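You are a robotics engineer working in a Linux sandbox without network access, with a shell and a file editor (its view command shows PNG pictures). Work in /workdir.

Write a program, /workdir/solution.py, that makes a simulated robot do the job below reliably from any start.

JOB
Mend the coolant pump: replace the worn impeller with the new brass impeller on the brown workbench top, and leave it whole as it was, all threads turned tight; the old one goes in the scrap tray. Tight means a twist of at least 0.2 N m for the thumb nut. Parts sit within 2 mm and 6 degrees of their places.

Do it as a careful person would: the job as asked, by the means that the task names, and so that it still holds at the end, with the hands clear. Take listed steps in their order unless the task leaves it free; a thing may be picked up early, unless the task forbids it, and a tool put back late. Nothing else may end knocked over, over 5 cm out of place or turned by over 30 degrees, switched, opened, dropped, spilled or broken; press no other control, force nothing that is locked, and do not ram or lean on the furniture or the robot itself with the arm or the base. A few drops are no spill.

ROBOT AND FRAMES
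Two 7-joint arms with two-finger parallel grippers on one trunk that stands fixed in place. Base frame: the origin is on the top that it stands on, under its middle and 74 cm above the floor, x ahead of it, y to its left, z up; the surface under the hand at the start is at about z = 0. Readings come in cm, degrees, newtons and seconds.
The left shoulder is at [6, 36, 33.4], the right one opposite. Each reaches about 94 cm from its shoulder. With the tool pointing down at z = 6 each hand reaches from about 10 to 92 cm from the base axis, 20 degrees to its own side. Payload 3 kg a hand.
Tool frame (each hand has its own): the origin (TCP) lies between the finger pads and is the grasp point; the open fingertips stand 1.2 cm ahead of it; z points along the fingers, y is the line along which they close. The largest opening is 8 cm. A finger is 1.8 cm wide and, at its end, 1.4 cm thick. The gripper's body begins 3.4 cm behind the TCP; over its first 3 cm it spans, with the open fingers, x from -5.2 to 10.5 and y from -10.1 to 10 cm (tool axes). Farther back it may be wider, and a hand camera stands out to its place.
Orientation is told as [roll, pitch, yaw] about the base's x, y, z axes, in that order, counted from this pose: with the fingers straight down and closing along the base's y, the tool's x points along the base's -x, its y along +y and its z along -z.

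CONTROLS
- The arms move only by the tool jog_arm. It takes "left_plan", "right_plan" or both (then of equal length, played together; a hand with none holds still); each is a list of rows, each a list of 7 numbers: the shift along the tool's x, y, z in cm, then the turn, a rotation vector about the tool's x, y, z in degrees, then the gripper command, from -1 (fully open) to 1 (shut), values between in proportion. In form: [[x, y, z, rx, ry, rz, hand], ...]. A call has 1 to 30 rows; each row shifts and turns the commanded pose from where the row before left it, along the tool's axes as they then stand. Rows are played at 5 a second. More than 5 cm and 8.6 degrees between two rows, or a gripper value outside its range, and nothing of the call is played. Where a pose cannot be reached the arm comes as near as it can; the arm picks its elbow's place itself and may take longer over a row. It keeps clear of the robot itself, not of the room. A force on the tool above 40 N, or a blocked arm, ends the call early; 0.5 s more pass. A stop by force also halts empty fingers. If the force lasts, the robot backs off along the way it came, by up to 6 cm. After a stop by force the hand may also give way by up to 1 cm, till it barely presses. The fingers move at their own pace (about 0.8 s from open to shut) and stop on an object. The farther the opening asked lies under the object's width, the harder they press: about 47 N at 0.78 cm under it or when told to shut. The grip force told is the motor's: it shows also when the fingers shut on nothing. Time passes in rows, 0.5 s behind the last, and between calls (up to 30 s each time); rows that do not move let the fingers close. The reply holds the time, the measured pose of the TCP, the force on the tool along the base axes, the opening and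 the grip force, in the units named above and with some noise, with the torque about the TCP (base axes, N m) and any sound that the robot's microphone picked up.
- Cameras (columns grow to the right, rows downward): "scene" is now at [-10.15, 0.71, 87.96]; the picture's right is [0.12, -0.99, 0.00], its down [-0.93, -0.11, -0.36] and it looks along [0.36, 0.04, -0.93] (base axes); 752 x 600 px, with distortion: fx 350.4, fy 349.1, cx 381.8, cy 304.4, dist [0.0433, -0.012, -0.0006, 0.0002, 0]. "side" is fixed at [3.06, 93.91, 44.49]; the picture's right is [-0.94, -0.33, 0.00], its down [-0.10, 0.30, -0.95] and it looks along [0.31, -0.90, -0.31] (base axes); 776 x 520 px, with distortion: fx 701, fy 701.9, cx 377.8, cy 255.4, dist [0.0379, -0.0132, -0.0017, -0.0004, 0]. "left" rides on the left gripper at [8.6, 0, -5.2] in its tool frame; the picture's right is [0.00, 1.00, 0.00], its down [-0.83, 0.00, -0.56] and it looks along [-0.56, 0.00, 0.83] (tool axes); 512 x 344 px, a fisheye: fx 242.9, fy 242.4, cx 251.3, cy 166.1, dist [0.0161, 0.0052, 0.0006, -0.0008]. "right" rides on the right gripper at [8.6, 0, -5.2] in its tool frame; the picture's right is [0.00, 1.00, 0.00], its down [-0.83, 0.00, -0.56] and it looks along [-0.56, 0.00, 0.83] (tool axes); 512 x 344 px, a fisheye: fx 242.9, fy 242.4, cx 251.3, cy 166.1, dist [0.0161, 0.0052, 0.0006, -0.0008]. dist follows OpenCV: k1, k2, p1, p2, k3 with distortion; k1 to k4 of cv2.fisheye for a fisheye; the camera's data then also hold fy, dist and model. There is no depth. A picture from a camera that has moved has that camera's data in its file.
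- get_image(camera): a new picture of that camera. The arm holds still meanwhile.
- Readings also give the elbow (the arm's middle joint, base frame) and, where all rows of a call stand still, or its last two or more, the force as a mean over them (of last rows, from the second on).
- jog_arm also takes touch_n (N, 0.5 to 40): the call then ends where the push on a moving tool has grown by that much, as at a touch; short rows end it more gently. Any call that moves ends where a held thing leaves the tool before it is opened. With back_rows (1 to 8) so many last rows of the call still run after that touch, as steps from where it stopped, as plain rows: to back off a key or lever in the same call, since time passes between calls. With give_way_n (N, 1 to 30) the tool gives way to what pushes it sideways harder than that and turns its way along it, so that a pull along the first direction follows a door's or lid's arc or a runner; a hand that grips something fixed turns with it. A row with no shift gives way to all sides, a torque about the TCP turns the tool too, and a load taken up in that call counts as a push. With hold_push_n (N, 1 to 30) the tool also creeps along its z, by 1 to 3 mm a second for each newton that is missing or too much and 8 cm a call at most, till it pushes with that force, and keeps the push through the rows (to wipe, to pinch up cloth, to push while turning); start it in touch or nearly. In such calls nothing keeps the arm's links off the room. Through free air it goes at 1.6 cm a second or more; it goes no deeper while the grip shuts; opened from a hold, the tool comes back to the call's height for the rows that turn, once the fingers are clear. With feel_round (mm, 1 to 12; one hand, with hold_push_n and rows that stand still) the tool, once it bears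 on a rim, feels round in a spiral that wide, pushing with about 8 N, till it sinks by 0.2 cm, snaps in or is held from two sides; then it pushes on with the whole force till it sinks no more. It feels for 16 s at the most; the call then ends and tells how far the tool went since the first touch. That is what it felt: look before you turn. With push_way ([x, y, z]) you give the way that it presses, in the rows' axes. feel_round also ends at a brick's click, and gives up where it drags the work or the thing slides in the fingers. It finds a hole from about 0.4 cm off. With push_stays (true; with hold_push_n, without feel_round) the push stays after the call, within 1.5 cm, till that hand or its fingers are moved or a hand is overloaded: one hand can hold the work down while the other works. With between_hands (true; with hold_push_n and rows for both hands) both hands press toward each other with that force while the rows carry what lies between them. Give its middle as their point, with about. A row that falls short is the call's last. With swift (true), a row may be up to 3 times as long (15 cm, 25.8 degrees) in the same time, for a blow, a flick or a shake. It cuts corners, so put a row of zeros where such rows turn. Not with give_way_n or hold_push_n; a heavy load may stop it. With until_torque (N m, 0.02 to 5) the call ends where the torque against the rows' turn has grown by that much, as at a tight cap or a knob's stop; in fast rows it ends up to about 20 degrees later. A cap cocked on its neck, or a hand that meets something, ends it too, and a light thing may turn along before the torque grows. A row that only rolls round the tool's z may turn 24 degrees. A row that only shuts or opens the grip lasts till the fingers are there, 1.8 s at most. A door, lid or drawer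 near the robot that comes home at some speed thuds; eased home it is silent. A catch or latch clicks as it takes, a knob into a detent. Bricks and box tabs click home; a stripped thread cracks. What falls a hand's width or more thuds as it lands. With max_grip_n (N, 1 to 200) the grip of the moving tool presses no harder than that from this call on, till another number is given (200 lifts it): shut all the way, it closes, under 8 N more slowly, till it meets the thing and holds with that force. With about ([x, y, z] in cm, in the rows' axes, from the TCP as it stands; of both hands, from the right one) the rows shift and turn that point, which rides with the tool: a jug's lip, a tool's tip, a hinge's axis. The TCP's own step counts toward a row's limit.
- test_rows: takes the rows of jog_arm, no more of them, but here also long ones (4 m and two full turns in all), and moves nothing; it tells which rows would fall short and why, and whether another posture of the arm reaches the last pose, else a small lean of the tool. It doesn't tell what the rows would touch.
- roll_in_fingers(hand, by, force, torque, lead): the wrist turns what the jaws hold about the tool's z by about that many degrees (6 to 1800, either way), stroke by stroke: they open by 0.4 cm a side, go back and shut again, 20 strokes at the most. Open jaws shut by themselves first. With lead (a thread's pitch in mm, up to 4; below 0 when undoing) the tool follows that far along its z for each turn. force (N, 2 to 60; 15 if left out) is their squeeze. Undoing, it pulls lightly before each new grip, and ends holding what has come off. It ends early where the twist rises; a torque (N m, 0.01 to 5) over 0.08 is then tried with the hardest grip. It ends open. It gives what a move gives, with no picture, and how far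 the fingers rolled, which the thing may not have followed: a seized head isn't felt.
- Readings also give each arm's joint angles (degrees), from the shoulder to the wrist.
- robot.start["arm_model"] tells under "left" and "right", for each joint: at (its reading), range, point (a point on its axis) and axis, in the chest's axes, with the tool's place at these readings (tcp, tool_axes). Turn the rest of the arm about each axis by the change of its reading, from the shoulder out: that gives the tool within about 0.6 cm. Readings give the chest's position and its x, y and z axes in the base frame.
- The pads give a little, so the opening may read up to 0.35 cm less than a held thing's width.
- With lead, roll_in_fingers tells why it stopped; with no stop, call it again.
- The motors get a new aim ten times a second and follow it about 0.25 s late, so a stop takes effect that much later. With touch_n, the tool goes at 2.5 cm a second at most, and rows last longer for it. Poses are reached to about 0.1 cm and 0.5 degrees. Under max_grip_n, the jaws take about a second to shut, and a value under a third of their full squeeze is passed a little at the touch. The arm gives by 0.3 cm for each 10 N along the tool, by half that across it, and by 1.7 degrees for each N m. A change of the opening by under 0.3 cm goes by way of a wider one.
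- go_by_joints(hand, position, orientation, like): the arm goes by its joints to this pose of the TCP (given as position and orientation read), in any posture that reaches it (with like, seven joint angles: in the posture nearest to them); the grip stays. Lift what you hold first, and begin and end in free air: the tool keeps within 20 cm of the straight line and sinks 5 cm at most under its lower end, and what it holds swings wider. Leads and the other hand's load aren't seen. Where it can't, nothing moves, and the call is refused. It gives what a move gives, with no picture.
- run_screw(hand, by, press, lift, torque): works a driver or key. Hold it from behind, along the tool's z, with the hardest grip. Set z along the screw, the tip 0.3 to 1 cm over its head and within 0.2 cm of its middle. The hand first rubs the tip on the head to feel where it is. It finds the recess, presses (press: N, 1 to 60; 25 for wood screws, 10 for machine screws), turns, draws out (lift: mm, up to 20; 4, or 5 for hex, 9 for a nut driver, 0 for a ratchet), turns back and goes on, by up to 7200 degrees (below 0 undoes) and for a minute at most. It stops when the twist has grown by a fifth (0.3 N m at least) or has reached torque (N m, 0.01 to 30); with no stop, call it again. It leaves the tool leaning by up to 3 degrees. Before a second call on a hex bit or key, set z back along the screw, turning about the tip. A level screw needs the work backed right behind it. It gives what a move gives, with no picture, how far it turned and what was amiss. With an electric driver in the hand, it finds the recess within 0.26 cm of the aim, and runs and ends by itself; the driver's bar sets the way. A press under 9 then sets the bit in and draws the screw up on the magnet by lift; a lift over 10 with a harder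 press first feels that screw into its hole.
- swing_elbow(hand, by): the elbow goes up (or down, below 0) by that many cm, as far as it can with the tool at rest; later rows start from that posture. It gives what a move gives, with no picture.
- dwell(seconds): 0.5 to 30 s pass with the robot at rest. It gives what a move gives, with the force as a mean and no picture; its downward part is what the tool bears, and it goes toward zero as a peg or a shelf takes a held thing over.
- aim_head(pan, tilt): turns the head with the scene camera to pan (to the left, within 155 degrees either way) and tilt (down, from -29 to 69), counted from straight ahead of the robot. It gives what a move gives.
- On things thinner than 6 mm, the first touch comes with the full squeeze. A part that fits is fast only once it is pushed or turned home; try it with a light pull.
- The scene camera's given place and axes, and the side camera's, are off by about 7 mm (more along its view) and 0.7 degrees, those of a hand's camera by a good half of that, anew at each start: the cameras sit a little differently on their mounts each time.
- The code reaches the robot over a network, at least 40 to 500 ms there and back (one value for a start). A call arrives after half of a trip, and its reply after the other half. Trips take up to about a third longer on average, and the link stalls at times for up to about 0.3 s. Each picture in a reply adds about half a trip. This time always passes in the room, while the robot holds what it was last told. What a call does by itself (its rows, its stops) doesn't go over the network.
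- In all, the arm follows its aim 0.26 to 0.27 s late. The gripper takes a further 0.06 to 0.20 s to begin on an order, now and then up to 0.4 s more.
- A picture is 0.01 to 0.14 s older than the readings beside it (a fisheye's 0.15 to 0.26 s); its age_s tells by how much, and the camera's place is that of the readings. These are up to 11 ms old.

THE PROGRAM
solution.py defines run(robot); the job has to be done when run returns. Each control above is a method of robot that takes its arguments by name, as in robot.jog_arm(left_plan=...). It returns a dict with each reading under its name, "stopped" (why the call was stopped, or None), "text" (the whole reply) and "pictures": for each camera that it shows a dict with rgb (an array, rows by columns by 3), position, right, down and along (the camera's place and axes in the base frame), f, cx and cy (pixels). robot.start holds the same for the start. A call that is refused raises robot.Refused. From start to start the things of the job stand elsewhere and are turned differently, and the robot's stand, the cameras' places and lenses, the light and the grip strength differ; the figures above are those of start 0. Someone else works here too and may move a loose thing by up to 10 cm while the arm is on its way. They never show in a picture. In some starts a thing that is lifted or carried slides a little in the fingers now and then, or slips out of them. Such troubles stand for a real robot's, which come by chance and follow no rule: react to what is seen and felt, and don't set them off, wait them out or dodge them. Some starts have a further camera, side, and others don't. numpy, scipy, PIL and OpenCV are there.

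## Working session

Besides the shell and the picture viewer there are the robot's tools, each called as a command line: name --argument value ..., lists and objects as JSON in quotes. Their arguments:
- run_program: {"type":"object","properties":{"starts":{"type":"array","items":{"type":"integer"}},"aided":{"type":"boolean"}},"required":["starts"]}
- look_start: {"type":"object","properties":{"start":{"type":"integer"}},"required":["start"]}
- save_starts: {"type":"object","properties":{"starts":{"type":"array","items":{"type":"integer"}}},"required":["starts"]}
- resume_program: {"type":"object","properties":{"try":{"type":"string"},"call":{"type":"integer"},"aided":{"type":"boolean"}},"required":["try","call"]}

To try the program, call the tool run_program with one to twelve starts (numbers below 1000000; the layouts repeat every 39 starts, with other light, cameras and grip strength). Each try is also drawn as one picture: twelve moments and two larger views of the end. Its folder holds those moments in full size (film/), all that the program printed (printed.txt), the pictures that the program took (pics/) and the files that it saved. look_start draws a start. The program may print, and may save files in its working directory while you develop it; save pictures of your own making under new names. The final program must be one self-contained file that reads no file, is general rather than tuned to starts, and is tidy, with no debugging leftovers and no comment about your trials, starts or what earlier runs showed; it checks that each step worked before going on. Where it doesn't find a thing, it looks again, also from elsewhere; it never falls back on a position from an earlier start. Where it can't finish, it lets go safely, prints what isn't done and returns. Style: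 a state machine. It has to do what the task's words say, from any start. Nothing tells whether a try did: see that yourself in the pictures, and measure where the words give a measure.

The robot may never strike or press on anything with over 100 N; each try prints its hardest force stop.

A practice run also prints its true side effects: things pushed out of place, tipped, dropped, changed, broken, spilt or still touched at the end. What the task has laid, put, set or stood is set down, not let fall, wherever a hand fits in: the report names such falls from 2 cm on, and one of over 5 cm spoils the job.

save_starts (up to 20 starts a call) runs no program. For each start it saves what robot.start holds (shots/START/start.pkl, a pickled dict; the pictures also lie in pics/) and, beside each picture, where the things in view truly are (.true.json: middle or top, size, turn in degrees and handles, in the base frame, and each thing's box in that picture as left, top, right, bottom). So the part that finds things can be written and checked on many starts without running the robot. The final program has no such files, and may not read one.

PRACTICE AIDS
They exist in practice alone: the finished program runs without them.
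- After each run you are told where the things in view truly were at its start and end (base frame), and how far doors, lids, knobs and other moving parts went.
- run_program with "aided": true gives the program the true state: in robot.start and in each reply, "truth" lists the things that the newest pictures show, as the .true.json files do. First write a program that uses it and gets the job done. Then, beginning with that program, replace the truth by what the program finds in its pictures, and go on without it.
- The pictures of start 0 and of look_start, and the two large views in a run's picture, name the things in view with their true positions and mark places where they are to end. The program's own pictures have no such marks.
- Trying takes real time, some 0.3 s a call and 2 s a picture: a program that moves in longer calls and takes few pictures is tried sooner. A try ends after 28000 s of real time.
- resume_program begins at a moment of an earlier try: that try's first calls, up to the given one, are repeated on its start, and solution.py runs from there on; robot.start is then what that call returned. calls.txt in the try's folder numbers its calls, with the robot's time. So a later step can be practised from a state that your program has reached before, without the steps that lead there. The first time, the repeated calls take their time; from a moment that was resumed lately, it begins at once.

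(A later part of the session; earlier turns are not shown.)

```bash
cd /workdir; cat src/b_bench.py src/c_arm.py
```

```text
from a_vision import *
#---


# Room on the bench

HAND = ((0, -6.8, 3.4), (0, -3.4, 3.4), (0, 3.4, 3.4), (0, 6.8, 3.4), (3.3, 0, 2), (-4, 0, 4), (-7.5, 0, 3.6))
TOWER = ((0, 0, 2.9), (-STUD, 0, 1.4), (-3.5, 0, 1.4), (3.5, 0, 1.4), (STUD, 0, 1.4))


def body(kind):
    """Discs (ahead, aside, radius) that cover a part."""
    return [(0, 0, kind.radius)] + [(ahead, 0, 1) for ahead in (-STUD, -3.7, 3.7, STUD) if kind is COVER]


def fingers(kind):
    return [(0, side * (kind.opening / 2 + 0.7), 1.2) for side in (-1, 1)]


def placed(discs, xy, yaw):
    """The middles and radii of discs that go with a hand (or many) at xy."""
    ahead, aside, radii = np.array(discs, float).T
    xy, yaw = np.asarray(xy)[..., None, :], np.asarray(yaw)[..., None]
    return xy + ahead[:, None] * heading(yaw) + aside[:, None] * heading(yaw + 90), radii


class Bench:
    """A map of the bench top. What is not known to be bare or low counts as tall."""

    def __init__(self, view, pump, pump_yaw, loose, other_base):
        self.grid = grid = Grid((30, 0), 60, 0.5)
        plate = in_box(grid.xy - pump, pump_yaw, PLATE)
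        small = np.any([grid.within(xy, 7 if kind is COVER else kind.radius + 1.8) for kind, xy in loose], 0)
        beside = in_box(grid.xy - pump, pump_yaw, (PLATE[0] + 1.5, PLATE[1]), 2.5)
        red = view.share(grid, 'red', 0, 2, 0) > 0.1
        self.blocked = (view.share(grid, 'bench', 0, 1, 0) < 0.55) & ~small | plate
        self.unknown = self.blocked & ~beside & ~red
        self.tall = self.unknown | self.paint(TOWER, pump, pump_yaw) | grid.within(other_base, 11)

    def paint(self, discs, xy, yaw):
        middles, radii = placed(discs, xy, yaw)
        return (length(self.grid.xy[:, :, None] - middles) <= radii).any(-1)

    def gap(self, mask, discs, xy, yaw):
        """The least distance from the discs to the mask."""
        distances = cv2.distanceTransform((~mask).astype(np.uint8), cv2.DIST_L2, 5) * self.grid.cell
        middles, radii = placed(discs, xy, yaw)
        return (self.grid.read(distances, middles) - radii).min(-1)

    def arrange(self, wishes, xy, yaws, fixed):
        """Give each wish (kind, table of allowed places and yaws) a spot, as roomy as can be; None if there is none.

        Fixed are the (kind, xy, yaw) of the parts that lie on the bench already.
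        """
        xy = xy[:, None]
        hand_room = np.minimum(self.gap(self.tall, HAND, xy, yaws), self.gap(self.unknown, [(0, 0, 4)], xy, yaws))
        inward = -length(xy - xy.mean(0))
        for margin in (2.0, 1.5, 1.1, 0.8, 0.5, 0.2):
            for liking in (inward, -xy[..., 0], xy[..., 0], xy[..., 1], -xy[..., 1]):
                spots = self.pack(wishes, xy, yaws, list(fixed), margin, np.where(hand_room >= margin, liking, -np.inf))
                if spots:
                    return spots
        return None

    def pack(self, wishes, xy, yaws, lying, margin, liking):
        spots = []
        solid, swept = self.blocked.copy(), self.blocked.copy()
        for kind, allowed in wishes:
            while lying:
                other, *spot = lying.pop()
                solid |= self.paint(body(other), *spot)
                swept |= self.paint(body(other) + fingers(other), *spot)
            places, turns = np.nonzero(allowed & (liking > -np.inf))
            options = xy[places, 0], yaws[turns]
            roomy = np.minimum(self.gap(swept, body(kind), *options), self.gap(solid, fingers(kind), *options)) >= margin
            if not roomy.any():
                return None
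            best = np.argmax(np.where(roomy, liking[places, turns] - 0.01 * abs(yaws[turns] - yaws.mean()), -np.inf))
            spots.append((options[0][best], options[1][best]))
            lying.append((kind, *spots[-1]))
        return spots
from b_bench import *
#---


# Moving

def tool_axes(pose):
    """The tool's axes for a pose (x, y, z, yaw, lean, roll)."""
    return Rotation.from_euler('xyz', pose[:2:-1], degrees=True).as_matrix() @ np.diag([-1.0, 1.0, -1.0])


def upright(xy, z, yaw, lean=0.0):
    return np.r_[xy, z, yaw, lean, 0.0]


class Arm:
    """One arm. Its moves swing about its base, and are counted from the pose that it reads."""

    def __init__(self, robot, side):
        self.robot, self.side = robot, side
        self.sign = 1 if side == 'right' else -1
        self.base = np.array([6.0, -36.0 * self.sign])
        self.reply = robot.start
        self.mount = np.zeros(6)
        self.grip = -1.0
        self.home = upright(self.pose[:2], HIGH, self.pose[3])

    def reading(self, name):
        return self.reply[f'{self.side}_{name}']

    @property
    def pose(self):
        position = np.array(self.reading('position'))
        roll, lean, yaw = self.reading('orientation')
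        wound = self.azimuth(position[:2]) - self.sign * self.reading('joint angles')[6]
        return np.r_[position, wound + wrap(yaw - wound), lean, roll]

    def azimuth(self, xy):
        return bearing(xy - self.base)

    def spans(self, xy):
        return (length(xy - self.base) > REACH[0]) & (length(xy - self.base) < REACH[1])

    def winds_to(self, xy, yaw):
        """Whether the wrist has that yaw at that place."""
        return abs(self.sign * (self.azimuth(xy) - yaw) + 45) <= 150

    def easy_yaw(self, xy):
        return self.azimuth(xy) + 30 * self.sign

    def look(self):
        self.jog([self.row()])      # the picture is older than the readings, so the hand comes to rest first
        return View(self.robot.get_image(camera=self.side)['pictures'][self.side], self.mount)

    def row(self, rise=0.0, turn=0.0):
        return [0.0, 0.0, -float(rise), 0.0, 0.0, -float(turn), self.grip]

    def rows(self, start, goals, pace):
        """Rows from start through the goals, with at most pace cm to a row; fast legs are eased."""
        poses = [start]
        for goal in goals:
            begin, end = (np.r_[length(pose[:2] - self.base), self.azimuth(pose[:2]), pose[2:]] for pose in (poses[-1], goal))
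            change = end - begin
            way = length([change[0], np.radians(change[1]) * max(begin[0], end[0]), change[2]])
            count = max(1, int(np.ceil(max(way / pace, length(change[3:]) / max(2 * pace, 6)))))
            steps = np.ones(count)
            if 1 < pace < 5 and count > 1:
                steps = np.r_[0.5, steps, 0.5, 0.2]
            for radius, azimuth, *rest in begin + np.outer(np.cumsum(steps) / steps.sum(), change):
                poses.append(np.r_[self.base + radius * heading(azimuth), rest])
        rows = []
        for before, after in zip(poses, poses[1:]):
            back = tool_axes(before).T
            turn = Rotation.from_matrix(back @ tool_axes(after)).as_rotvec(degrees=True)
            rows.append(np.r_[back @ (after[:3] - before[:3]), turn, self.grip].tolist())
        return rows

    def jog(self, rows, **options):
        """Play rows. True if the touch or the torque that was asked for ended them."""
        for first in range(0, len(rows), 30):
            self.reply = self.robot.jog_arm(**{f'{self.side}_plan': rows[first:first + 30]}, **options)
            reason = self.reply['stopped']
            if reason and 'left the tool' in reason:
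                raise Lost(reason)
            if reason and not {'touch_n', 'until_torque'} & set(options):
                raise Trouble(reason)
            if reason:
                return True
        return False

    def move(self, *goals, pace=4.0):
        self.jog(self.rows(self.pose, goals, pace))
        miss = self.pose - goals[-1]
        if length(miss[:3]) > 1.0 or length(miss[3:]) > 4:
            raise Trouble(f'the {self.side} hand does not get to {goals[-1][:4].round()}')

    def route(self, goal):
        """The way to a goal over the things on the bench: up, across, down."""
        here = self.pose
        over = np.r_[goal[:2], max(goal[2], CARRY), goal[3:]]
        legs = [np.r_[here[:2], max(here[2], CARRY), here[3:]]] if here[2] < CARRY - 0.5 else []
        return legs + [over] + ([goal] if goal[2] < CARRY else [])

    def travel(self, xy, yaw, z=CARRY, lean=0.0):
        self.move(*self.route(upright(xy, z, yaw, lean)))

    def first_short(self, rows):
        """The number of rows that can be played before one falls short."""
        short = self.robot.test_rows(**{f'{self.side}_plan': rows}).get(f'{self.side} hand would fall short')
        return int(re.search(r'\d+', short).group()) - 1 if short else len(rows)

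    def reaches(self, goal):
        rows = self.rows(self.pose, self.route(goal), 15)
        return self.first_short(rows) == len(rows)

    def yaw_range(self, xy, z):
        """The yaws through which the hand can turn at a place."""
        for seed in (bearing(self.base * [1, -1] - xy), self.easy_yaw(xy)):
            seed = self.easy_yaw(xy) + wrap(seed - self.easy_yaw(xy))
            way = self.rows(self.pose, self.route(upright(xy, z, seed)), 30)
            ends = []
            for step in (-12, 12):
                turns = [self.row(turn=step) for k in range(1, 31 - len(way)) if self.winds_to(xy, seed + k * step)]
                free = self.first_short(way + turns) - len(way)
                ends.append(seed + step * (free if free == len(turns) else free - 0.5))
            if ends[1] - ends[0] > 60:
                return ends
        raise Trouble('the hand has no room to turn')

    def settle(self, goal):
        """Correct the pose by small steps until it reads right."""
        for _ in range(5):
            miss = goal - self.pose
            if length(miss[:2]) < 0.05 and abs(miss[2]) < 0.15 and length(miss[3:]) < 0.5:
                break
            self.jog(self.rows(self.pose, [self.pose + 0.7 * miss], 1))

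    def lower(self, goal, pace):
        """Go down to a goal; True if something is touched on the way."""
        return self.jog(self.rows(self.pose, [goal], pace), touch_n=4)

    def approach(self, goal, clearance):
        """From above a goal, come to rest exactly that far over it."""
        over = goal + [0, 0, clearance, 0, 0, 0]
        if self.pose[2] > over[2] + 0.3 and self.lower(over, 0.5):
            raise Trouble('something is in the way')
        self.settle(over)

    def rise(self, by):
        self.jog(self.rows(self.pose, [self.pose + [0, 0, by, 0, 0, 0]], 0.6))

    def press(self, count, turn=0.0):
        """Push down lightly for some rows, giving way to the sides, and turn if the part lets it."""
        limit = {'until_torque': 0.08} if turn else {}
        self.jog([self.row(turn=turn / count)] * count, hold_push_n=7, give_way_n=1.5, **limit)

    def turns(self, degrees, step=22.0, lead=0.0):
        """Rows that turn the hand about its axis, rising by lead for each full turn."""
        count = max(1, int(np.ceil(abs(degrees) / step)))
        return [self.row(lead * degrees / 360 / count, degrees / count)] * count

    def open(self, width):
        self.grip = float(np.clip(1 - width / 4, -1, 1))
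        self.jog([self.row()])

    def close(self, width, force=FIRM):
        """Shut the fingers on something that wide."""
        self.grip = 1.0
        self.jog([self.row()], max_grip_n=force)
        if abs(self.reading('finger_gap') - width) > 0.3:
            gap = self.reading('finger_gap')
            self.open(width + 1.4)
            raise Trouble(f'the fingers shut to {gap} cm instead of {width} cm')

    def straighten(self):
        """High over the bench: bring the elbow over the line from the base to the hand."""
        x, y, z, yaw, *_ = self.pose.tolist()
        azimuth = float(self.azimuth(self.pose[:2]))
        joints = self.reading('joint angles')
        like = [self.sign * azimuth, joints[1], 0, joints[3], 0, joints[5], self.sign * (azimuth - yaw)]
        self.reply = self.robot.go_by_joints(hand=self.side, position=[x, y, z], orientation=[0, 0, wrap(yaw)], like=like)

    def swing_to(self, xy, yaw, z=HIGH):
        """Go to a far place, high over everything."""
        here = self.pose
        self.move(np.r_[here[:2], max(here[2], HIGH), here[3:]], upright(xy, z, yaw))
        self.straighten()
```

```bash
cd /workdir; cat src/d_job.py; cat src/z_dev.py; cat dev/build.py
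```

```text
from c_arm import *
#---


# The job

class Place(Enum):
    PUMP = auto()
    HAND = auto()
    BENCH = auto()
    TRAY = auto()


class State(Enum):
    SURVEY = auto()         # find the pump, and choose the arm that works on it
    MEASURE = auto()        # measure the pump with the hand's camera
    MAP = auto()            # find the new impeller, the tray and free room
    CHOOSE = auto()         # decide on the next step from where the parts are
    UNSCREW = auto()
    INSPECT = auto()        # tell whether an uncovered impeller is the worn one
    LIFT_OFF = auto()
    PARK = auto()
    SCRAP = auto()
    PICK = auto()
    SEARCH = auto()         # look for a part that isn't where it was
    FIT = auto()
    RUN_DOWN = auto()
    TIGHTEN = auto()
    CHANGE_ARMS = auto()    # for a tray that only the other arm reaches
    FINISH = auto()
    GIVE_UP = auto()
    DONE = auto()


@dataclass(eq=False)
class Part:
    kind: Kind
    seat: np.ndarray = None     # the TCP's pose while it is held in its place on the pump
    place: Place = Place.PUMP
    xy: np.ndarray = None       # where it was last seen or put
    yaw: float = 0.0            # the yaw that grips it there as it has to be held
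    spot: tuple = None          # where it is to be parked
    inspected: bool = False
    regrip: bool = False        # it has to be set down and taken anew before it is fitted
    yaws: list = None           # of a nut: the range in which the hand can turn it
    turns: float = 0.0          # of a nut: how far it stands above tight


class Job:
    def __init__(self, robot):
        self.robot = robot
        self.arm = self.other = Arm(robot, 'left')
        self.pump = self.pump_yaw = self.bench = self.tray = None
        self.stack, self.nuts = [], []
        self.part = self.worn = self.new = None
        self.refused = []
        self.tight = self.far_tray = self.arms_changed = False
        self.troubles = []

    def run(self):
        state = State.SURVEY
        while state is not State.DONE:
            state = self.step(state)

    def step(self, state):
        try:
            return getattr(self, state.name.lower())()
        except (Trouble, self.robot.Refused) as trouble:
            print(f'{state.name.lower()}: {trouble}')
            self.troubles.append((state, self.part))
            if isinstance(trouble, Lost):
                self.part.place, self.part.xy = Place.BENCH, self.arm.pose[:2]
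            if state is State.GIVE_UP:
                return State.DONE
            if self.troubles.count((state, self.part)) > 4 or len(self.troubles) > 25:
                return State.GIVE_UP
            return State.CHOOSE if self.bench else state

    @property
    def parts(self):
        return list(dict.fromkeys(part for part in self.stack + self.nuts + [self.worn, self.new] if part))

    def lying(self):
        """The parts on the bench, but for the one that is being worked on."""
        return [part for part in self.parts if part.place is Place.BENCH and part is not self.part and part.xy is not None]

    def scene(self, pan):
        """A picture of the head's camera; once the pump is measured, its plate corrects the camera's place."""
        self.robot.aim_head(pan=pan, tilt=65)
        view = View(self.robot.get_image(camera='scene')['pictures']['scene'])
        if self.stack:
            grid = Grid(self.pump, 17, 0.25)
            outer, plate, inner = (1.0 * in_box(grid.offsets(13), self.pump_yaw, PLATE, extra) for extra in (1, 0, -1))
            edge = grid.match(view.shows('bench', grid.xy, 0.4), outer - 2 * plate + inner)
            view.origin[:2] -= grid.best(edge * grid.within(self.pump, 4))[0] - self.pump
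        return view

    def tries(self, state):
        return self.troubles.count((state, self.part))

    # Getting to know the bench

    def survey(self):
        tries = self.tries(State.SURVEY)
        arms = {arm.side: arm for arm in (self.arm, self.other)} if tries else {}
        left, right = (arms.get(side) or Arm(self.robot, side) for side in ('left', 'right'))
        self.arm, self.other = left, right
        for arm in (left, right):
            arm.move(arm.home + [0, 0, 3 * tries, 0, 0, 0])
        self.pump = spot_pump(self.scene((0, -30, 30)[tries % 3]), Grid((30, 0), 60, 0.5))
        if self.pump is None:
            raise Trouble('the pump is not to be seen')
        if self.pump[1] > 0:
            self.arm, self.other = right, left
        away = wrap(self.other.azimuth(self.pump) + 180)
        self.other.swing_to(self.other.base + 50 * heading(away), away, z=50)
        self.arm.swing_to(self.pump, self.arm.easy_yaw(self.pump))
        return State.MEASURE

    def measure(self):
        arm, tries = self.arm, self.tries(State.MEASURE)
        arm.travel(self.pump, arm.easy_yaw(self.pump) + 25 * arm.sign * tries, z=27 + tries)
        views = [arm.look()]
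        found = nut_pair(views[0], self.pump)
        if found is None:
            raise Trouble('the thumb nuts are not to be seen')
        xy, yaw = found[0], arm.easy_yaw(found[0]) + wrap(found[1] - arm.easy_yaw(found[0]), 180)
        for turn, ahead, aside in ((-50, 0, 5), (0, 2, -6), (70, -2, 5)):
            turn, aside = yaw + arm.sign * turn, arm.sign * aside
            arm.travel(xy + ahead * heading(turn) + aside * heading(turn + 90), turn, z=17 + tries)
            views.append(arm.look())
        self.pump, self.pump_yaw, mount, agreement = adjust(views, xy, yaw)
        if agreement < 0.5:
            raise Trouble('the views of the pump do not agree')
        arm.mount = mount
        askew = self.pump_yaw + 35 * arm.sign       # lets the hand's body pass between the studs
        self.stack = [Part(kind, upright(self.pump, foot + kind.grip, self.pump_yaw if kind is COVER else askew))
                      for kind, foot in STACK]
        self.nuts = [Part(NUT, upright(self.pump + side * STUD * heading(self.pump_yaw), NUT_SEAT + NUT.grip, askew))
                     for side in (1, -1)]
        self.new = Part(IMPELLER, place=Place.BENCH)
        return State.MAP

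    def overview(self, turn=0.0):
        """Lift the hand out of the head's view, and look at the bench."""
        self.arm.travel(self.pump, self.arm.easy_yaw(self.pump), z=HIGH)
        return self.scene(float(bearing(self.pump)) / 2 + turn)

    def draw_map(self, view):
        loose = [(part.kind, part.xy) for part in self.parts if part.place is Place.BENCH]
        self.bench = Bench(view, self.pump, self.pump_yaw, loose, self.other.base)
        for part in self.parts:
            part.spot = None

    def map(self):
        view = self.overview((0, -25, 25)[self.tries(State.MAP) % 3])
        grid = Grid(self.pump, 55, 0.5)
        self.tray = spot_tray(view, grid)
        if self.tray is None:
            raise Trouble('the scrap tray is not to be seen')
        allowed = grid.within(self.pump, 42) & ~in_box(grid.xy - self.pump, self.pump_yaw, PLATE)
        for xy in spot_parts(view, grid, IMPELLER, allowed):
            if self.look_for(self.new, xy, LOOKOUT, 6):
                self.draw_map(view)
                return State.CHOOSE
        raise Trouble('the new impeller is not to be seen')

    def look_for(self, part, near, z, reach, yaw=None):
        """Look from above near for a part on the bench, and note its place and turn."""
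        arm = self.arm
        distance = np.clip(length(near - arm.base), *REACH)
        over = arm.base + distance * heading(arm.azimuth(near))
        over = over * max(1, (18 if z > CARRY else 0) / length(over))       # clear of the robot's post
        arm.travel(over, self.safe_yaw(over) if yaw is None else yaw, z)
        view = arm.look()
        taken = [other.xy for other in self.lying()]
        xy = locate(view, part.kind, near, reach, taken=taken)
        if xy is None or in_box(xy - self.pump, self.pump_yaw, PLATE):
            return False
        part.xy = xy
        if part.kind is COVER:
            part.xy, yaw = lug_line(view, xy, 0.0)
            part.yaw += wrap(yaw - part.yaw, 180)
        elif part.kind is IMPELLER:
            yaw = bore_yaw(view, xy, 0.0) + self.stack[0].seat[3] - self.pump_yaw
            part.yaw += wrap(yaw - part.yaw, 60)
        return True

    def safe_yaw(self, xy):
        """A yaw that keeps the hand's camera away from the robot's post and the other arm."""
        nearest = min((np.zeros(2), self.other.base), key=lambda foot: length(foot - xy))
        easy = self.arm.easy_yaw(xy)
        return easy if length(nearest - xy) > 24 else easy + np.clip(wrap(bearing(nearest - xy) - easy), -120, 120)

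    # Deciding

    def choose(self):
        part, goal = self.next_move()
        self.part = part
        if part is None:
            return goal
        if part.place is Place.PUMP:
            if part.kind is IMPELLER and not part.inspected:
                return State.INSPECT
            return State.UNSCREW if part.kind is NUT else State.LIFT_OFF
        if part.place is Place.BENCH:
            return State.PICK
        return State.PARK if part.regrip else goal

    def next_move(self):
        """The part that has to move next and the state that puts it away; or None and a state."""
        held = next((part for part in self.parts if part.place is Place.HAND), None)
        if self.worn is None:
            return held or [part for part in self.stack + self.nuts if part.place is Place.PUMP][-1], State.PARK
        if self.worn.place in (Place.PUMP, Place.HAND) or self.worn.place is Place.BENCH and not self.far_tray:
            return self.worn, State.PARK if self.far_tray else State.SCRAP
        for part in self.stack + self.nuts:
            if part.place is not Place.PUMP:
                return part, State.FIT
            if part.turns > 1:
                self.nut = part
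                return None, State.RUN_DOWN
        if not self.tight:
            return None, State.TIGHTEN
        return None, State.FINISH if self.worn.place is Place.TRAY else State.CHANGE_ARMS

    # Taking apart

    def grasp(self, part, goal):
        """Shut the fingers round a part, with the TCP at goal."""
        arm, kind = self.arm, part.kind
        arm.open(kind.opening)
        arm.travel(goal[:2], goal[3], lean=goal[4])
        arm.approach(goal, kind.height - kind.grip + 1.6)
        if arm.lower(goal, 0.3) and arm.pose[2] > goal[2] + 0.25:
            raise Trouble(f'the fingers do not get round the {kind.name}')
        arm.close(kind.width)
        part.place = Place.HAND

    def come_to(self, nut, yaw):
        """Bring the open fingers round a nut on its stud."""
        arm = self.arm
        goal = upright(nut.seat[:2], nut.seat[2] + PITCH * nut.turns, yaw)
        arm.open(NUT.opening - 0.4)
        arm.travel(goal[:2], yaw)
        arm.approach(goal, 1.5)
        if arm.lower(goal, 0.3):
            raise Trouble('the fingers do not get round the thumb nut')

    def stroke(self, nut, degrees, force, step=22.0, torque=None):
        """Take a new hold of a nut and turn it, below 0 to do it up. True if it withstood the torque."""
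        arm = self.arm
        start = nut.yaws[0] if degrees > 0 else nut.yaws[1]
        if arm.grip > 0.9:
            arm.open(NUT.opening - 0.4)
        if abs(start - arm.pose[3]) > 3:
            arm.jog(arm.turns(start - arm.pose[3]))
        arm.close(NUT.width, force)
        start = arm.pose[3]
        degrees = np.clip(degrees, nut.yaws[0] - start, nut.yaws[1] - start)
        stopped = arm.jog(arm.turns(degrees, step, PITCH), **({'until_torque': torque} if torque else {}))
        nut.turns = max(0.0, nut.turns + (arm.pose[3] - start) / 360)
        return stopped, abs(arm.pose[3] - start)

    def unscrew(self):
        arm, nut = self.arm, self.part
        nut.yaws = nut.yaws or arm.yaw_range(nut.seat[:2], nut.seat[2])
        self.come_to(nut, nut.yaws[0])
        while nut.turns < 10:
            self.stroke(nut, 360, 25)
            if nut.turns > 5:
                arm.jog([arm.row(rise=0.35)] + [arm.row()] * 3)
                if arm.reading('mean force')[2] > -3.5:
                    nut.place, nut.turns = Place.HAND, 0.0
                    arm.jog([arm.row()], max_grip_n=FIRM)
                    arm.rise(1.2)
                    return State.CHOOSE
                arm.jog([arm.row(rise=-0.35)])
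        nut.turns = 5.0
        raise Trouble('the thumb nut does not come off')

    def inspect(self):
        part, arm = self.part, self.arm
        arm.travel(self.pump + 4 * heading(part.seat[3]), part.seat[3])
        foot = part.seat[2] - IMPELLER.grip
        disc = self.pump + np.linspace(1.1, 2.2, 12)[:, None, None] * heading(np.arange(0, 360, 5))
        part.inspected = True
        if arm.look().shows('brass', disc, foot + 0.5).mean() < 0.45:
            part.kind, self.worn = WORN, part
            self.new.seat, self.new.inspected = part.seat, True
            self.stack[self.stack.index(part)] = self.new
        elif part is self.stack[0]:
            part.inspected = False
            raise Trouble('neither impeller looks worn')
        return State.CHOOSE

    def lift_off(self):
        self.grasp(self.part, self.part.seat)
        self.arm.rise(max(2.0, (STUD_TOP if self.part.kind is COVER else SHAFT_TOP) + 2.2 - self.part.seat[2]))
        return State.CHOOSE

    def plan_spots(self):
        """Find a spot for the held part that leaves room for all that may follow."""
        arm = self.arm
        waiting = [part for part in self.stack + self.nuts if part.place is Place.PUMP and self.worn is None]
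        parts = sorted(set(waiting + [self.part]), key=lambda part: (-part.kind.height, self.parts.index(part)))
        xy = Grid(self.pump.round(), 36, 1.0).xy.reshape(-1, 2)
        xy = xy[arm.spans(xy) & (xy[:, 0] > 9) & (length(xy - self.pump) < 30)]
        yaws = self.pump_yaw + np.arange(-180, 181, 15)
        allowed = arm.winds_to(xy[:, None], yaws)
        for place, yaw in self.refused:
            allowed &= (length(xy - place) > 3)[:, None] | (abs(wrap(yaws - yaw)) > 40)
        shared = allowed & self.other.spans(xy)[:, None]
        lowest = self.worn or self.stack[0]
        fixed = [(part.kind, part.xy, self.grip_yaws(part)[0]) for part in self.lying()]
        for parts in (parts, [self.part]):
            wishes = [(part.kind, shared if part is lowest else allowed) for part in parts]
            spots = self.bench.arrange(wishes, xy, yaws, fixed)
            if spots:
                for part, spot in zip(parts, spots):
                    part.spot = spot
                return
        raise Trouble('there is no room on the bench')

    def set_down(self, goal):
        """Set the held part down with the TCP at about goal, and let go."""
        arm, kind = self.arm, self.part.kind
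        if arm.lower(goal + [0, 0, 1.0, 0, 0, 0], 0.5):
            raise Trouble('something is in the way')
        if not arm.lower(goal - [0, 0, 0.8, 0, 0, 0], 0.2):
< truncated lines 331-349 >
...pot is in reach')
        arm.travel(xy, yaw)
        grid = Grid(xy, part.kind.radius, 0.1)
        if arm.look().shows('bench', grid.xy, 0)[grid.within(xy, part.kind.radius)].mean() < 0.7:
            self.refused += [(xy, yaw + turn) for turn in range(0, 360, 60)]
            part.spot = None
            raise Trouble('the spot is not free')
        self.set_down(goal)
        return State.CHOOSE

    def tray_pose(self, middle):
        """A pose in reach that stands the worn impeller in the tray, leaning the hand if need be; or None."""
        arm = self.arm
        distance, azimuth = length(middle - arm.base), arm.azimuth(middle)
        xy = middle + np.clip(np.clip(distance, REACH[0] + 2, REACH[1] - 3) - distance, -1.5, 1.5) * heading(azimuth)
        lean = max(0.0, (length(xy - arm.base) - REACH[1] + 1) / 0.36)
        easy = arm.easy_yaw(xy)
        yaws = [azimuth + 180 * arm.sign] if lean else [self.safe_yaw(xy), easy, easy + 120 * arm.sign, easy - 60 * arm.sign]
        for yaw in yaws if lean <= 25 else []:
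            goal = upright(xy, TRAY_FLOOR + WORN.grip + 1.9 * np.sin(np.radians(lean)), yaw, lean)
            if arm.reaches(goal):
                return goal
        return None

    def scrap(self):
        arm = self.arm
        if self.tries(State.SCRAP):
            self.tray = spot_tray(self.overview(-20), Grid(self.pump, 55, 0.5))
            if self.tray is None:
                raise Trouble('the scrap tray is not to be seen')
        goal = self.tray_pose(self.tray)
        if goal is not None:
            over = arm.base + min(length(self.tray - arm.base) - 3, 72) * heading(arm.azimuth(self.tray))
            arm.travel(over, goal[3], z=24)
            found = tray_outline(arm.look(), self.tray)
            if found is None:
                raise Trouble('the scrap tray is not where it was')
            self.tray = found[0]
            goal = self.tray_pose(self.tray)
        if goal is None:
            if self.arms_changed:
                raise Trouble('neither arm reaches the scrap tray')
            self.far_tray = True
            return State.CHOOSE
        arm.travel(goal[:2], goal[3], lean=goal[4])
        self.set_down(goal)
        arm.travel(goal[:2], goal[3], lean=goal[4])
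        if locate(arm.look(), WORN, self.tray, 4.0, TRAY_FLOOR) is None:
            print('worn one not seen in the tray')
        self.worn.place = Place.TRAY
        return State.CHOOSE

    # Putting together

    def grip_yaws(self, part):
        """The yaws at which a part on the bench can be gripped, the best first."""
        arm, kind = self.arm, part.kind
        yaws = part.yaw + (30 if kind is WORN else kind.period) * np.arange(-12, 13)
        yaws = yaws[arm.winds_to(part.xy, yaws)]
        solid = self.bench.blocked.copy()
        for other in self.lying():
            if other is not part:
                solid |= self.bench.paint(body(other.kind), other.xy, other.yaw)
        room = np.minimum(self.bench.gap(self.bench.tall, HAND, part.xy, yaws),
                          self.bench.gap(solid, fingers(kind), part.xy, yaws))
        return yaws[np.argsort(0.001 * abs(yaws - part.yaw) - np.minimum(room, 0.7))]

    def pick(self):
        arm, part = self.arm, self.part
        arm.open(part.kind.opening)
        yaw = next((yaw for yaw in self.grip_yaws(part)[:6] if arm.reaches(upright(part.xy, part.kind.grip, yaw))), None)
        if yaw is None:
            raise Trouble(f'the {part.kind.name} is out of reach')
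        expected = part.xy
        if not self.look_for(part, expected, CARRY, 3, yaw):
            return State.SEARCH
        if length(part.xy - expected) > 1.5:
            return State.PICK
        yaw += wrap(part.yaw - yaw, 30 if part.kind is WORN else part.kind.period)
        self.grasp(part, upright(part.xy, part.kind.grip, yaw))
        return State.CHOOSE

    def search(self):
        part = self.part
        for turn in (0, 60 * self.arm.sign):
            if self.look_for(part, part.xy, LOOKOUT, 14, self.safe_yaw(part.xy) - turn):
                return State.PICK
        view = self.overview()
        grid = Grid(self.pump, 55, 0.5)
        allowed = grid.within(self.pump, 45) & ~in_box(grid.xy - self.pump, self.pump_yaw, PLATE)
        for other in self.lying():
            allowed &= ~grid.within(other.xy, other.kind.radius + 1)
        if any(self.look_for(part, xy, LOOKOUT, 6) for xy in spot_parts(view, grid, part.kind, allowed)):
            self.draw_map(view)
            return State.PICK
        raise Trouble(f'the {part.kind.name} is not to be seen')

    def fit(self):
        arm, part, kind = self.arm, self.part, self.part.kind
        seat = part.seat + [0, 0, THREAD_TOP - NUT_SEAT if kind is NUT else 0, 0, 0, 0]
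        if kind is NUT:
            seat[3] = np.clip(arm.pose[3], *part.yaws)
        entry = {NUT: STUD_TOP, COVER: STUD_TOP, IMPELLER: SHAFT_TOP}.get(kind, seat[2] - kind.grip + 1.8)
        arm.travel(seat[:2], seat[3])
        part.regrip = True
        arm.approach(seat, entry + kind.grip + 0.6 - seat[2])
        arm.lower(seat - [0, 0, 0.2, 0, 0, 0], 0.25)
        for turn in (0, 9, -18):
            if turn and arm.pose[2] > seat[2] + 0.2:
                arm.press(12, turn if kind is not COVER else turn / 6)
            if not turn or arm.pose[2] > seat[2] + 0.2:
                arm.press(int(4 + 4 * (arm.pose[2] - seat[2])))
        if abs(arm.pose[2] - seat[2]) > 0.2:
            height = arm.pose[2] - seat[2]
            arm.rise(2.0)
            raise Trouble(f'the {kind.name} stays {height:.1f} cm above its seat')
        if kind is IMPELLER:
            self.centre_on_shaft()
        arm.open(kind.opening - 0.4)
        part.place, part.regrip = Place.PUMP, False
        part.turns = (THREAD_TOP - NUT_SEAT) / PITCH if kind is NUT else 0.0
        return State.CHOOSE

    def centre_on_shaft(self):
        """Turn the held impeller to the middle of the play that it has on the shaft."""
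        arm, ends = self.arm, []
        for turn in (15, -24):
            arm.jog(arm.turns(turn, 1.5), until_torque=0.07)
            ends.append(arm.pose[3])
        arm.jog(arm.turns(np.mean(ends) - arm.pose[3], 2))

    def run_down(self):
        """Screw a nut on until it is within a turn of the cover, so that the cover is drawn down evenly."""
        nut = self.nut
        if length(self.arm.pose[:3] - nut.seat[:3]) > 1:
            self.come_to(nut, nut.yaws[1])
        self.arm.settle(upright(nut.seat[:2], nut.seat[2] + PITCH * nut.turns, self.arm.pose[3]))
        while nut.turns > 1:
            self.stroke(nut, -360 * (nut.turns - 0.9), 10)
        self.arm.open(NUT.opening - 0.4)
        return State.CHOOSE

    def turn_until(self, nut, torque, step, most):
        """Do a nut up until it withstands a torque; how far it turned."""
        self.come_to(nut, nut.yaws[1])
        total = 0.0
        while total < most:
            stopped, turned = self.stroke(nut, -30 * step, FIRM, step, torque)
            total += turned
            if stopped:
                self.arm.open(NUT.opening - 0.4)
                return total
        self.arm.open(NUT.opening - 0.4)
        raise Trouble('the thumb nut does not get tight')

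    def tighten(self):
        arm = self.arm
        for torque, step, most in ((0.08, 5, 1100), (TIGHTEN, 2, 400)):
            for nut in self.nuts:
                self.turn_until(nut, torque, step, most)
        for nut in self.nuts:
            if self.turn_until(nut, PROOF, 2, 200) > 14:
                raise Trouble('a thumb nut still turned')
            arm.rise(1.8)
            arm.open(1.0)
            arm.lower(upright(nut.seat[:2], NUT_SEAT + NUT.height + 0.7, arm.pose[3]), 0.12)
            height = arm.pose[2] - 1.2 - NUT.height - NUT_SEAT
            arm.rise(1.0)
            if abs(height) > 0.2:
                raise Trouble(f'a thumb nut stands {height:.1f} cm too high')
        self.tight = True
        return State.CHOOSE

    def change_arms(self):
        self.arm.travel(self.pump, self.arm.easy_yaw(self.pump), z=HIGH)
        self.arm.swing_to(self.arm.home[:2], self.arm.home[3])
        self.arm, self.other = self.other, self.arm
        self.arms_changed, self.far_tray = True, False
        self.arm.swing_to(self.worn.xy, self.arm.easy_yaw(self.worn.xy))
        self.worn.yaw = self.arm.easy_yaw(self.worn.xy)
        self.draw_map(self.scene(float(bearing(self.pump)) / 2))
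        return State.CHOOSE

    # Ending

    def finish(self):
        pose = self.arm.pose
        self.arm.open(8)
        self.arm.travel(pose[:2], pose[3], z=LOOKOUT, lean=pose[4])
        print('The pump is mended, and the worn impeller lies in the scrap tray.')
        return State.DONE

    def give_up(self):
        arm = self.arm
        undone = [f'the {part.kind.name} is not on the pump' for part in self.stack + self.nuts if part.place is not Place.PUMP]
        if self.worn is None or self.worn.place is not Place.TRAY:
            undone.append('the worn impeller is not in the scrap tray')
        if not self.tight:
            undone.append('the thumb nuts are not done up')
        print('Not done:', '; '.join(undone))
        if self.part and self.part.place is Place.HAND:
            self.park()
        arm.open(max(arm.reading('finger_gap') + 1, 4))
        arm.rise(max(0.0, LOOKOUT - arm.pose[2]))
        return State.DONE


def run(robot):
    Job(robot).run()
from d_job import *
#---


# ---- development hook
import pickle, os, time, copy
RESUME = None
np.set_printoptions(precision=2, suppress=True, linewidth=200)
LOG = open('log.txt', 'w', buffering=1)
def log(*a): print(*a, file=LOG)
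_print = print
def print(*a, **k):
    if 'file' in k: return _print(*a, **k)
    _print(*a); _print('PRINT', *a, file=LOG)

class Spy:
    def __init__(s, robot): s.__dict__.update(r=robot, n=0, truth=[], t=0, start=robot.start, Refused=robot.Refused, pics=0)
    def __getattr__(s, name):
        def call(**kw):
            out = getattr(s.r, name)(**kw); s.n += 1
            s.t = out.get('t', s.t)
            if out.get('truth') and name == 'get_image': s.truth = out['truth']
            side = 'left' if 'left_plan' in kw else 'right' if 'right_plan' in kw else kw.get('hand')
            if name == 'get_image':
                p = dict(out['pictures'][kw['camera']]); p['rgb'] = cv2.imencode('.png', p['rgb'])[1]
                pickle.dump(dict(pic=p, truth=out.get('truth'), mount=JOB.arm.mount if kw['camera'] != 'scene' else np.zeros(6), state=STATE, part=JOB.part and JOB.part.kind.name), open(f'v{s.n:04d}.pkl', 'wb'))
                log(f'  {s.n} image {kw["camera"]}')
            elif name == 'test_rows': log(f'  {s.n} test {len(kw[side+"_plan"])}', str(out.get(f'{side} hand would fall short'))[:150])
            elif side:
                g = lambda k: out.get(f'{side}_{k}')
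                extra = [l for l in out['text'].split('\n') if l and not l.startswith(('left_', 'right_', 'chest', 'head', 't:', 'stopped'))]
                log(f'  {s.n} t{s.t} {name[:4]}{len(kw.get(side+"_plan", []))}', ' '.join(f'{k[:5]}={v}' for k, v in kw.items() if k in ('touch_n', 'until_torque', 'hold_push_n', 'max_grip_n', 'feel_round')),
                    g('position'), g('orientation'), 'F', g('mean force') or g('ft_force'), 'Tz', g('wrist_torque')[2], 'gap', g('finger_gap'), g('finger_force'), 'q3', g('joint angles')[2], 'STOP ' + out['stopped'][:40] if out['stopped'] else '', ' '.join(extra)[:160])
            return out
        return call

NAMES = {'thumb nut': 'thumb nut', 'cover': 'suction cover', 'chamber': 'stage chamber', 'impeller': 'brass impeller', 'worn impeller': 'worn impeller'}
def true_of(kind, xy):
    L = [t for t in SPY.truth or [] if t['name'] == NAMES[kind.name]]
    return min(L, key=lambda t: length(np.array(t['centre'][:2]) - xy)) if L else None

_look_for = Job.look_for
def look_for(s, part, near, z, *a, **k):
    ok = _look_for(s, part, near, z, *a, **k); t = true_of(part.kind, part.xy if ok else near)
    if t: log('SEEN', SPY.n, part.kind.name, z, ok, 'err', part.xy - t['centre'][:2] if ok else None, 'yaw', round(wrap(part.yaw - t['yaw'] - (s.stack[0].seat[3] - s.pump_yaw if part.kind is IMPELLER else 0), part.kind.period), 1), 'true', t['centre'], t['tilt'])
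    else: log('SEEN', SPY.n, part.kind.name, z, ok, part.xy)
    return ok
Job.look_for = look_for
_adjust = adjust
def adjust(sightings, xy, yaw):
    out = _adjust(sightings, xy, yaw); t = true_of(COVER, xy)
    log('ADJUST', len(sightings), out[0], round(out[1], 2), out[2][:3], np.degrees(out[2][3:]), round(out[3], 2), t and t['centre']); return out

def run(robot):
    global JOB, SPY, STATE
    SPY = Spy(robot); state = State.SURVEY
    if RESUME:
        d = pickle.load(open(RESUME, 'rb')); JOB = thaw(d); state = State[d['state']]; SPY.n = d['n']
    else: JOB = Job(SPY)
    while state is not State.DONE:
        STATE = state.name
        if state is State.CHOOSE or state is State.MAP: pickle.dump(freeze(JOB, state), open(f's{SPY.n:04d}.pkl', 'wb'))
        if state is not State.CHOOSE: log('==', state.name, JOB.part and JOB.part.kind.name, 'call', SPY.n, 't', SPY.t, 'cpu', round(time.process_time()))
        state = JOB.step(state)

import io
class P(pickle.Pickler):
    def persistent_id(s, o):
        if o is SPY: return 'spy'
        if isinstance(o, Kind): return ('kind', o.name)
        if isinstance(o, Enum): return ('enum', type(o).__name__, o.name)
        if isinstance(o, type) and o.__name__ in ('Job', 'Arm', 'Part', 'Bench', 'Grid', 'View'): return ('class', o.__name__)
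    def reducer_override(s, o):
        if type(o).__name__ in ('Job', 'Arm', 'Part', 'Bench', 'Grid', 'View'):
            d = dict(o.__dict__)
            if 'reply' in d: d['reply'] = {k: v for k, v in d['reply'].items() if k != 'pictures'}
            import copyreg; return copyreg._reconstructor, (type(o), object, None), d
        return NotImplemented
class U(pickle.Unpickler):
    def persistent_load(s, i):
        if i == 'spy': return SPY
        if i[0] == 'kind': return {k.name: k for k in (NUT, COVER, CHAMBER, IMPELLER, WORN)}[i[1]]
        if i[0] == 'enum': return globals()[i[1]][i[2]]
        return globals()[i[1]]
import zlib
def freeze(job, state):
    b = io.BytesIO(); P(b).dump(job); return dict(job=zlib.compress(b.getvalue(), 1), state=state.name, n=SPY.n)
def thaw(d):
    job = U(io.BytesIO(zlib.decompress(d['job']))).load()
    for k, v in Job(SPY).__dict__.items(): job.__dict__.setdefault(k, v)
    return job
import sys,glob
dev=len(sys.argv)>1 and sys.argv[1]=='dev'
out=''
for f in sorted(glob.glob('/workdir/src/*.py')):
    if 'z_dev' in f and not dev: continue
    out+=open(f).read().split('#---\n',1)[-1]
if len(sys.argv)>2: out=out.replace('RESUME = None',f'RESUME = "/workdir/runs/{sys.argv[2]}.pkl"')
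compile(out,'solution.py','exec'); open('/workdir/solution.py','w').write(out); print(len(out.split('\n')),'lines')
```

```bash
cd /workdir; sed -n 325,355p src/d_job.py; ls runs/018*; ls runs | tail -5; cat dev/mont.py; cat dev/layouts.py | head -40
```

```text
    def set_down(self, goal):
        """Set the held part down with the TCP at about goal, and let go."""
        arm, kind = self.arm, self.part.kind
        if arm.lower(goal + [0, 0, 1.0, 0, 0, 0], 0.5):
            raise Trouble('something is in the way')
        if not arm.lower(goal - [0, 0, 0.8, 0, 0, 0], 0.2):
            raise Trouble('nothing bears the part')
        arm.open(kind.opening)
        self.part.place, self.part.xy, self.part.yaw = Place.BENCH, arm.pose[:2], arm.pose[3]
        self.part.regrip = False
        arm.rise(2.0)

    def park(self):
        arm, part = self.arm, self.part
        for _ in range(12):
            if part.spot is None:
                self.plan_spots()
            xy, yaw = part.spot
            goal = upright(xy, part.kind.grip, yaw)
            if arm.reaches(goal):
                break
            self.refused.append(part.spot)
            part.spot = None
        else:
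            raise Trouble('no free spot is in reach')
        arm.travel(xy, yaw)
        grid = Grid(xy, part.kind.radius, 0.1)
        if arm.look().shows('bench', grid.xy, 0)[grid.within(xy, part.kind.radius)].mean() < 0.7:
            self.refused += [(xy, yaw + turn) for turn in range(0, 360, 60)]
            part.spot = None
            raise Trouble('the spot is not free')
runs/018_start38:
calls.txt
film
film.png
log.txt
pics
printed.txt
s0021.pkl
s0024.pkl
s0027.pkl
s0033.pkl
s0074.pkl
s0082.pkl
s0129.pkl
s0137.pkl
s0147.pkl
s0151.pkl
s0155.pkl
s0159.pkl
s0165.pkl
solution.py
v0004.pkl
v0012.pkl
v0015.pkl
v0018.pkl
v0021.pkl
v0024.pkl
v0027.pkl
v0030.pkl
v0033.pkl
v0078.pkl
v0133.pkl
v0151.pkl
v0155.pkl
v0159.pkl
v0165.pkl
v0169.pkl
v0173.pkl

runs/018_start5:
calls.txt
film
film.png
log.txt
pics
printed.txt
s0020.pkl
s0026.pkl
s0069.pkl
s0078.pkl
s0124.pkl
s0132.pkl
s0143.pkl
s0147.pkl
s0151.pkl
s0155.pkl
s0159.pkl
solution.py
v0004.pkl
v0011.pkl
v0014.pkl
v0017.pkl
v0020.pkl
v0023.pkl
v0026.pkl
v0074.pkl
v0128.pkl
v0147.pkl
v0151.pkl
v0155.pkl
v0159.pkl
v0163.pkl
v0167.pkl
016_start29
016_start7
017_start38
018_start38
018_start5
import sys,pickle,cv2,numpy as np
def load(f):
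    if f.endswith('.pkl'):
        d=pickle.load(open(f,'rb')); p=list(d['pictures'].values())[0]; return p['rgb'][:,:,::-1].copy()
    return cv2.imread(f)
def mont(ims,cols):
    h=max(i.shape[0] for i in ims); w=max(i.shape[1] for i in ims)
    rows=(len(ims)+cols-1)//cols; M=np.zeros((rows*h,cols*w,3),np.uint8)
    for k,i in enumerate(ims): M[k//cols*h:k//cols*h+i.shape[0],k%cols*w:k%cols*w+i.shape[1]]=i if i.ndim==3 else i[...,None]
    return M
if __name__=='__main__':
    out,cols,sc=sys.argv[1],int(sys.argv[2]),float(sys.argv[3]); fs=sys.argv[4:]; crop=None
    if ',' in fs[0]: crop=[int(v) for v in fs[0].split(',')]; fs=fs[1:]
    ims=[]
    for f in fs:
        i=load(f)
        if crop: i=i[crop[1]:crop[3],crop[0]:crop[2]]
        i=cv2.resize(i,None,fx=sc,fy=sc,interpolation=cv2.INTER_CUBIC)
        cv2.putText(i,f.split('/')[-1],(4,14),0,0.5,(0,255,0),1); ims.append(i)
    cv2.imwrite(out,mont(ims,cols))
import json,glob,numpy as np
def things(s):
    T={}
    for f in glob.glob(f'/workdir/shots/{s}/pics/*.true.json'):
        for t in json.load(open(f))['things']:
            T[(t['name'],tuple(t.get('centre',t.get('top'))))]=t
    return list(T.values())
if __name__=='__main__':
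  for s in range(39):
    T=things(s); g=lambda n:[t for t in T if t['name']==n]
    c=g('suction cover'); 
    if not c: print(s,'no cover',[t['name'] for t in T]); continue
    c=c[0]; P=np.array(c['centre'][:2]); u=np.array([np.cos(np.radians(c['yaw'])),np.sin(np.radians(c['yaw']))])
    L=g('pump leaflet')[0]; lu=np.array([np.cos(np.radians(L['yaw'])),np.sin(np.radians(L['yaw']))]); ln=np.array([-lu[1],lu[0]])
    def d(p):
        q=p-L['centre'][:2]; return np.hypot(max(abs(q@lu)-21,0),max(abs(q@ln)-9.65,0))
    tr=g('scrap tray'); im=[t for t in g('brass impeller') if t['centre'][2]<2]
    o=f"{s:2d} P{P} y{c['yaw']:.0f} ch{len(g('stage chamber'))} leaf nut {min(d(P+5.2*u),d(P-5.2*u)):.1f} ctr {d(P):.1f}"
    if tr: t=np.array(tr[0]['centre'][:2]); o+=f" tray {t} L{np.hypot(*(t-[6,36])):.0f} R{np.hypot(*(t-[6,-36])):.0f} leaf{d(t):.0f}"
    if im: t=np.array(im[0]['centre'][:2]); o+=f" imp {t} L{np.hypot(*(t-[6,36])):.0f} R{np.hypot(*(t-[6,-36])):.0f} P{np.hypot(*(t-P)):.0f} post{np.hypot(*t):.0f} leaf{d(t):.0f}"
    print(o)
```

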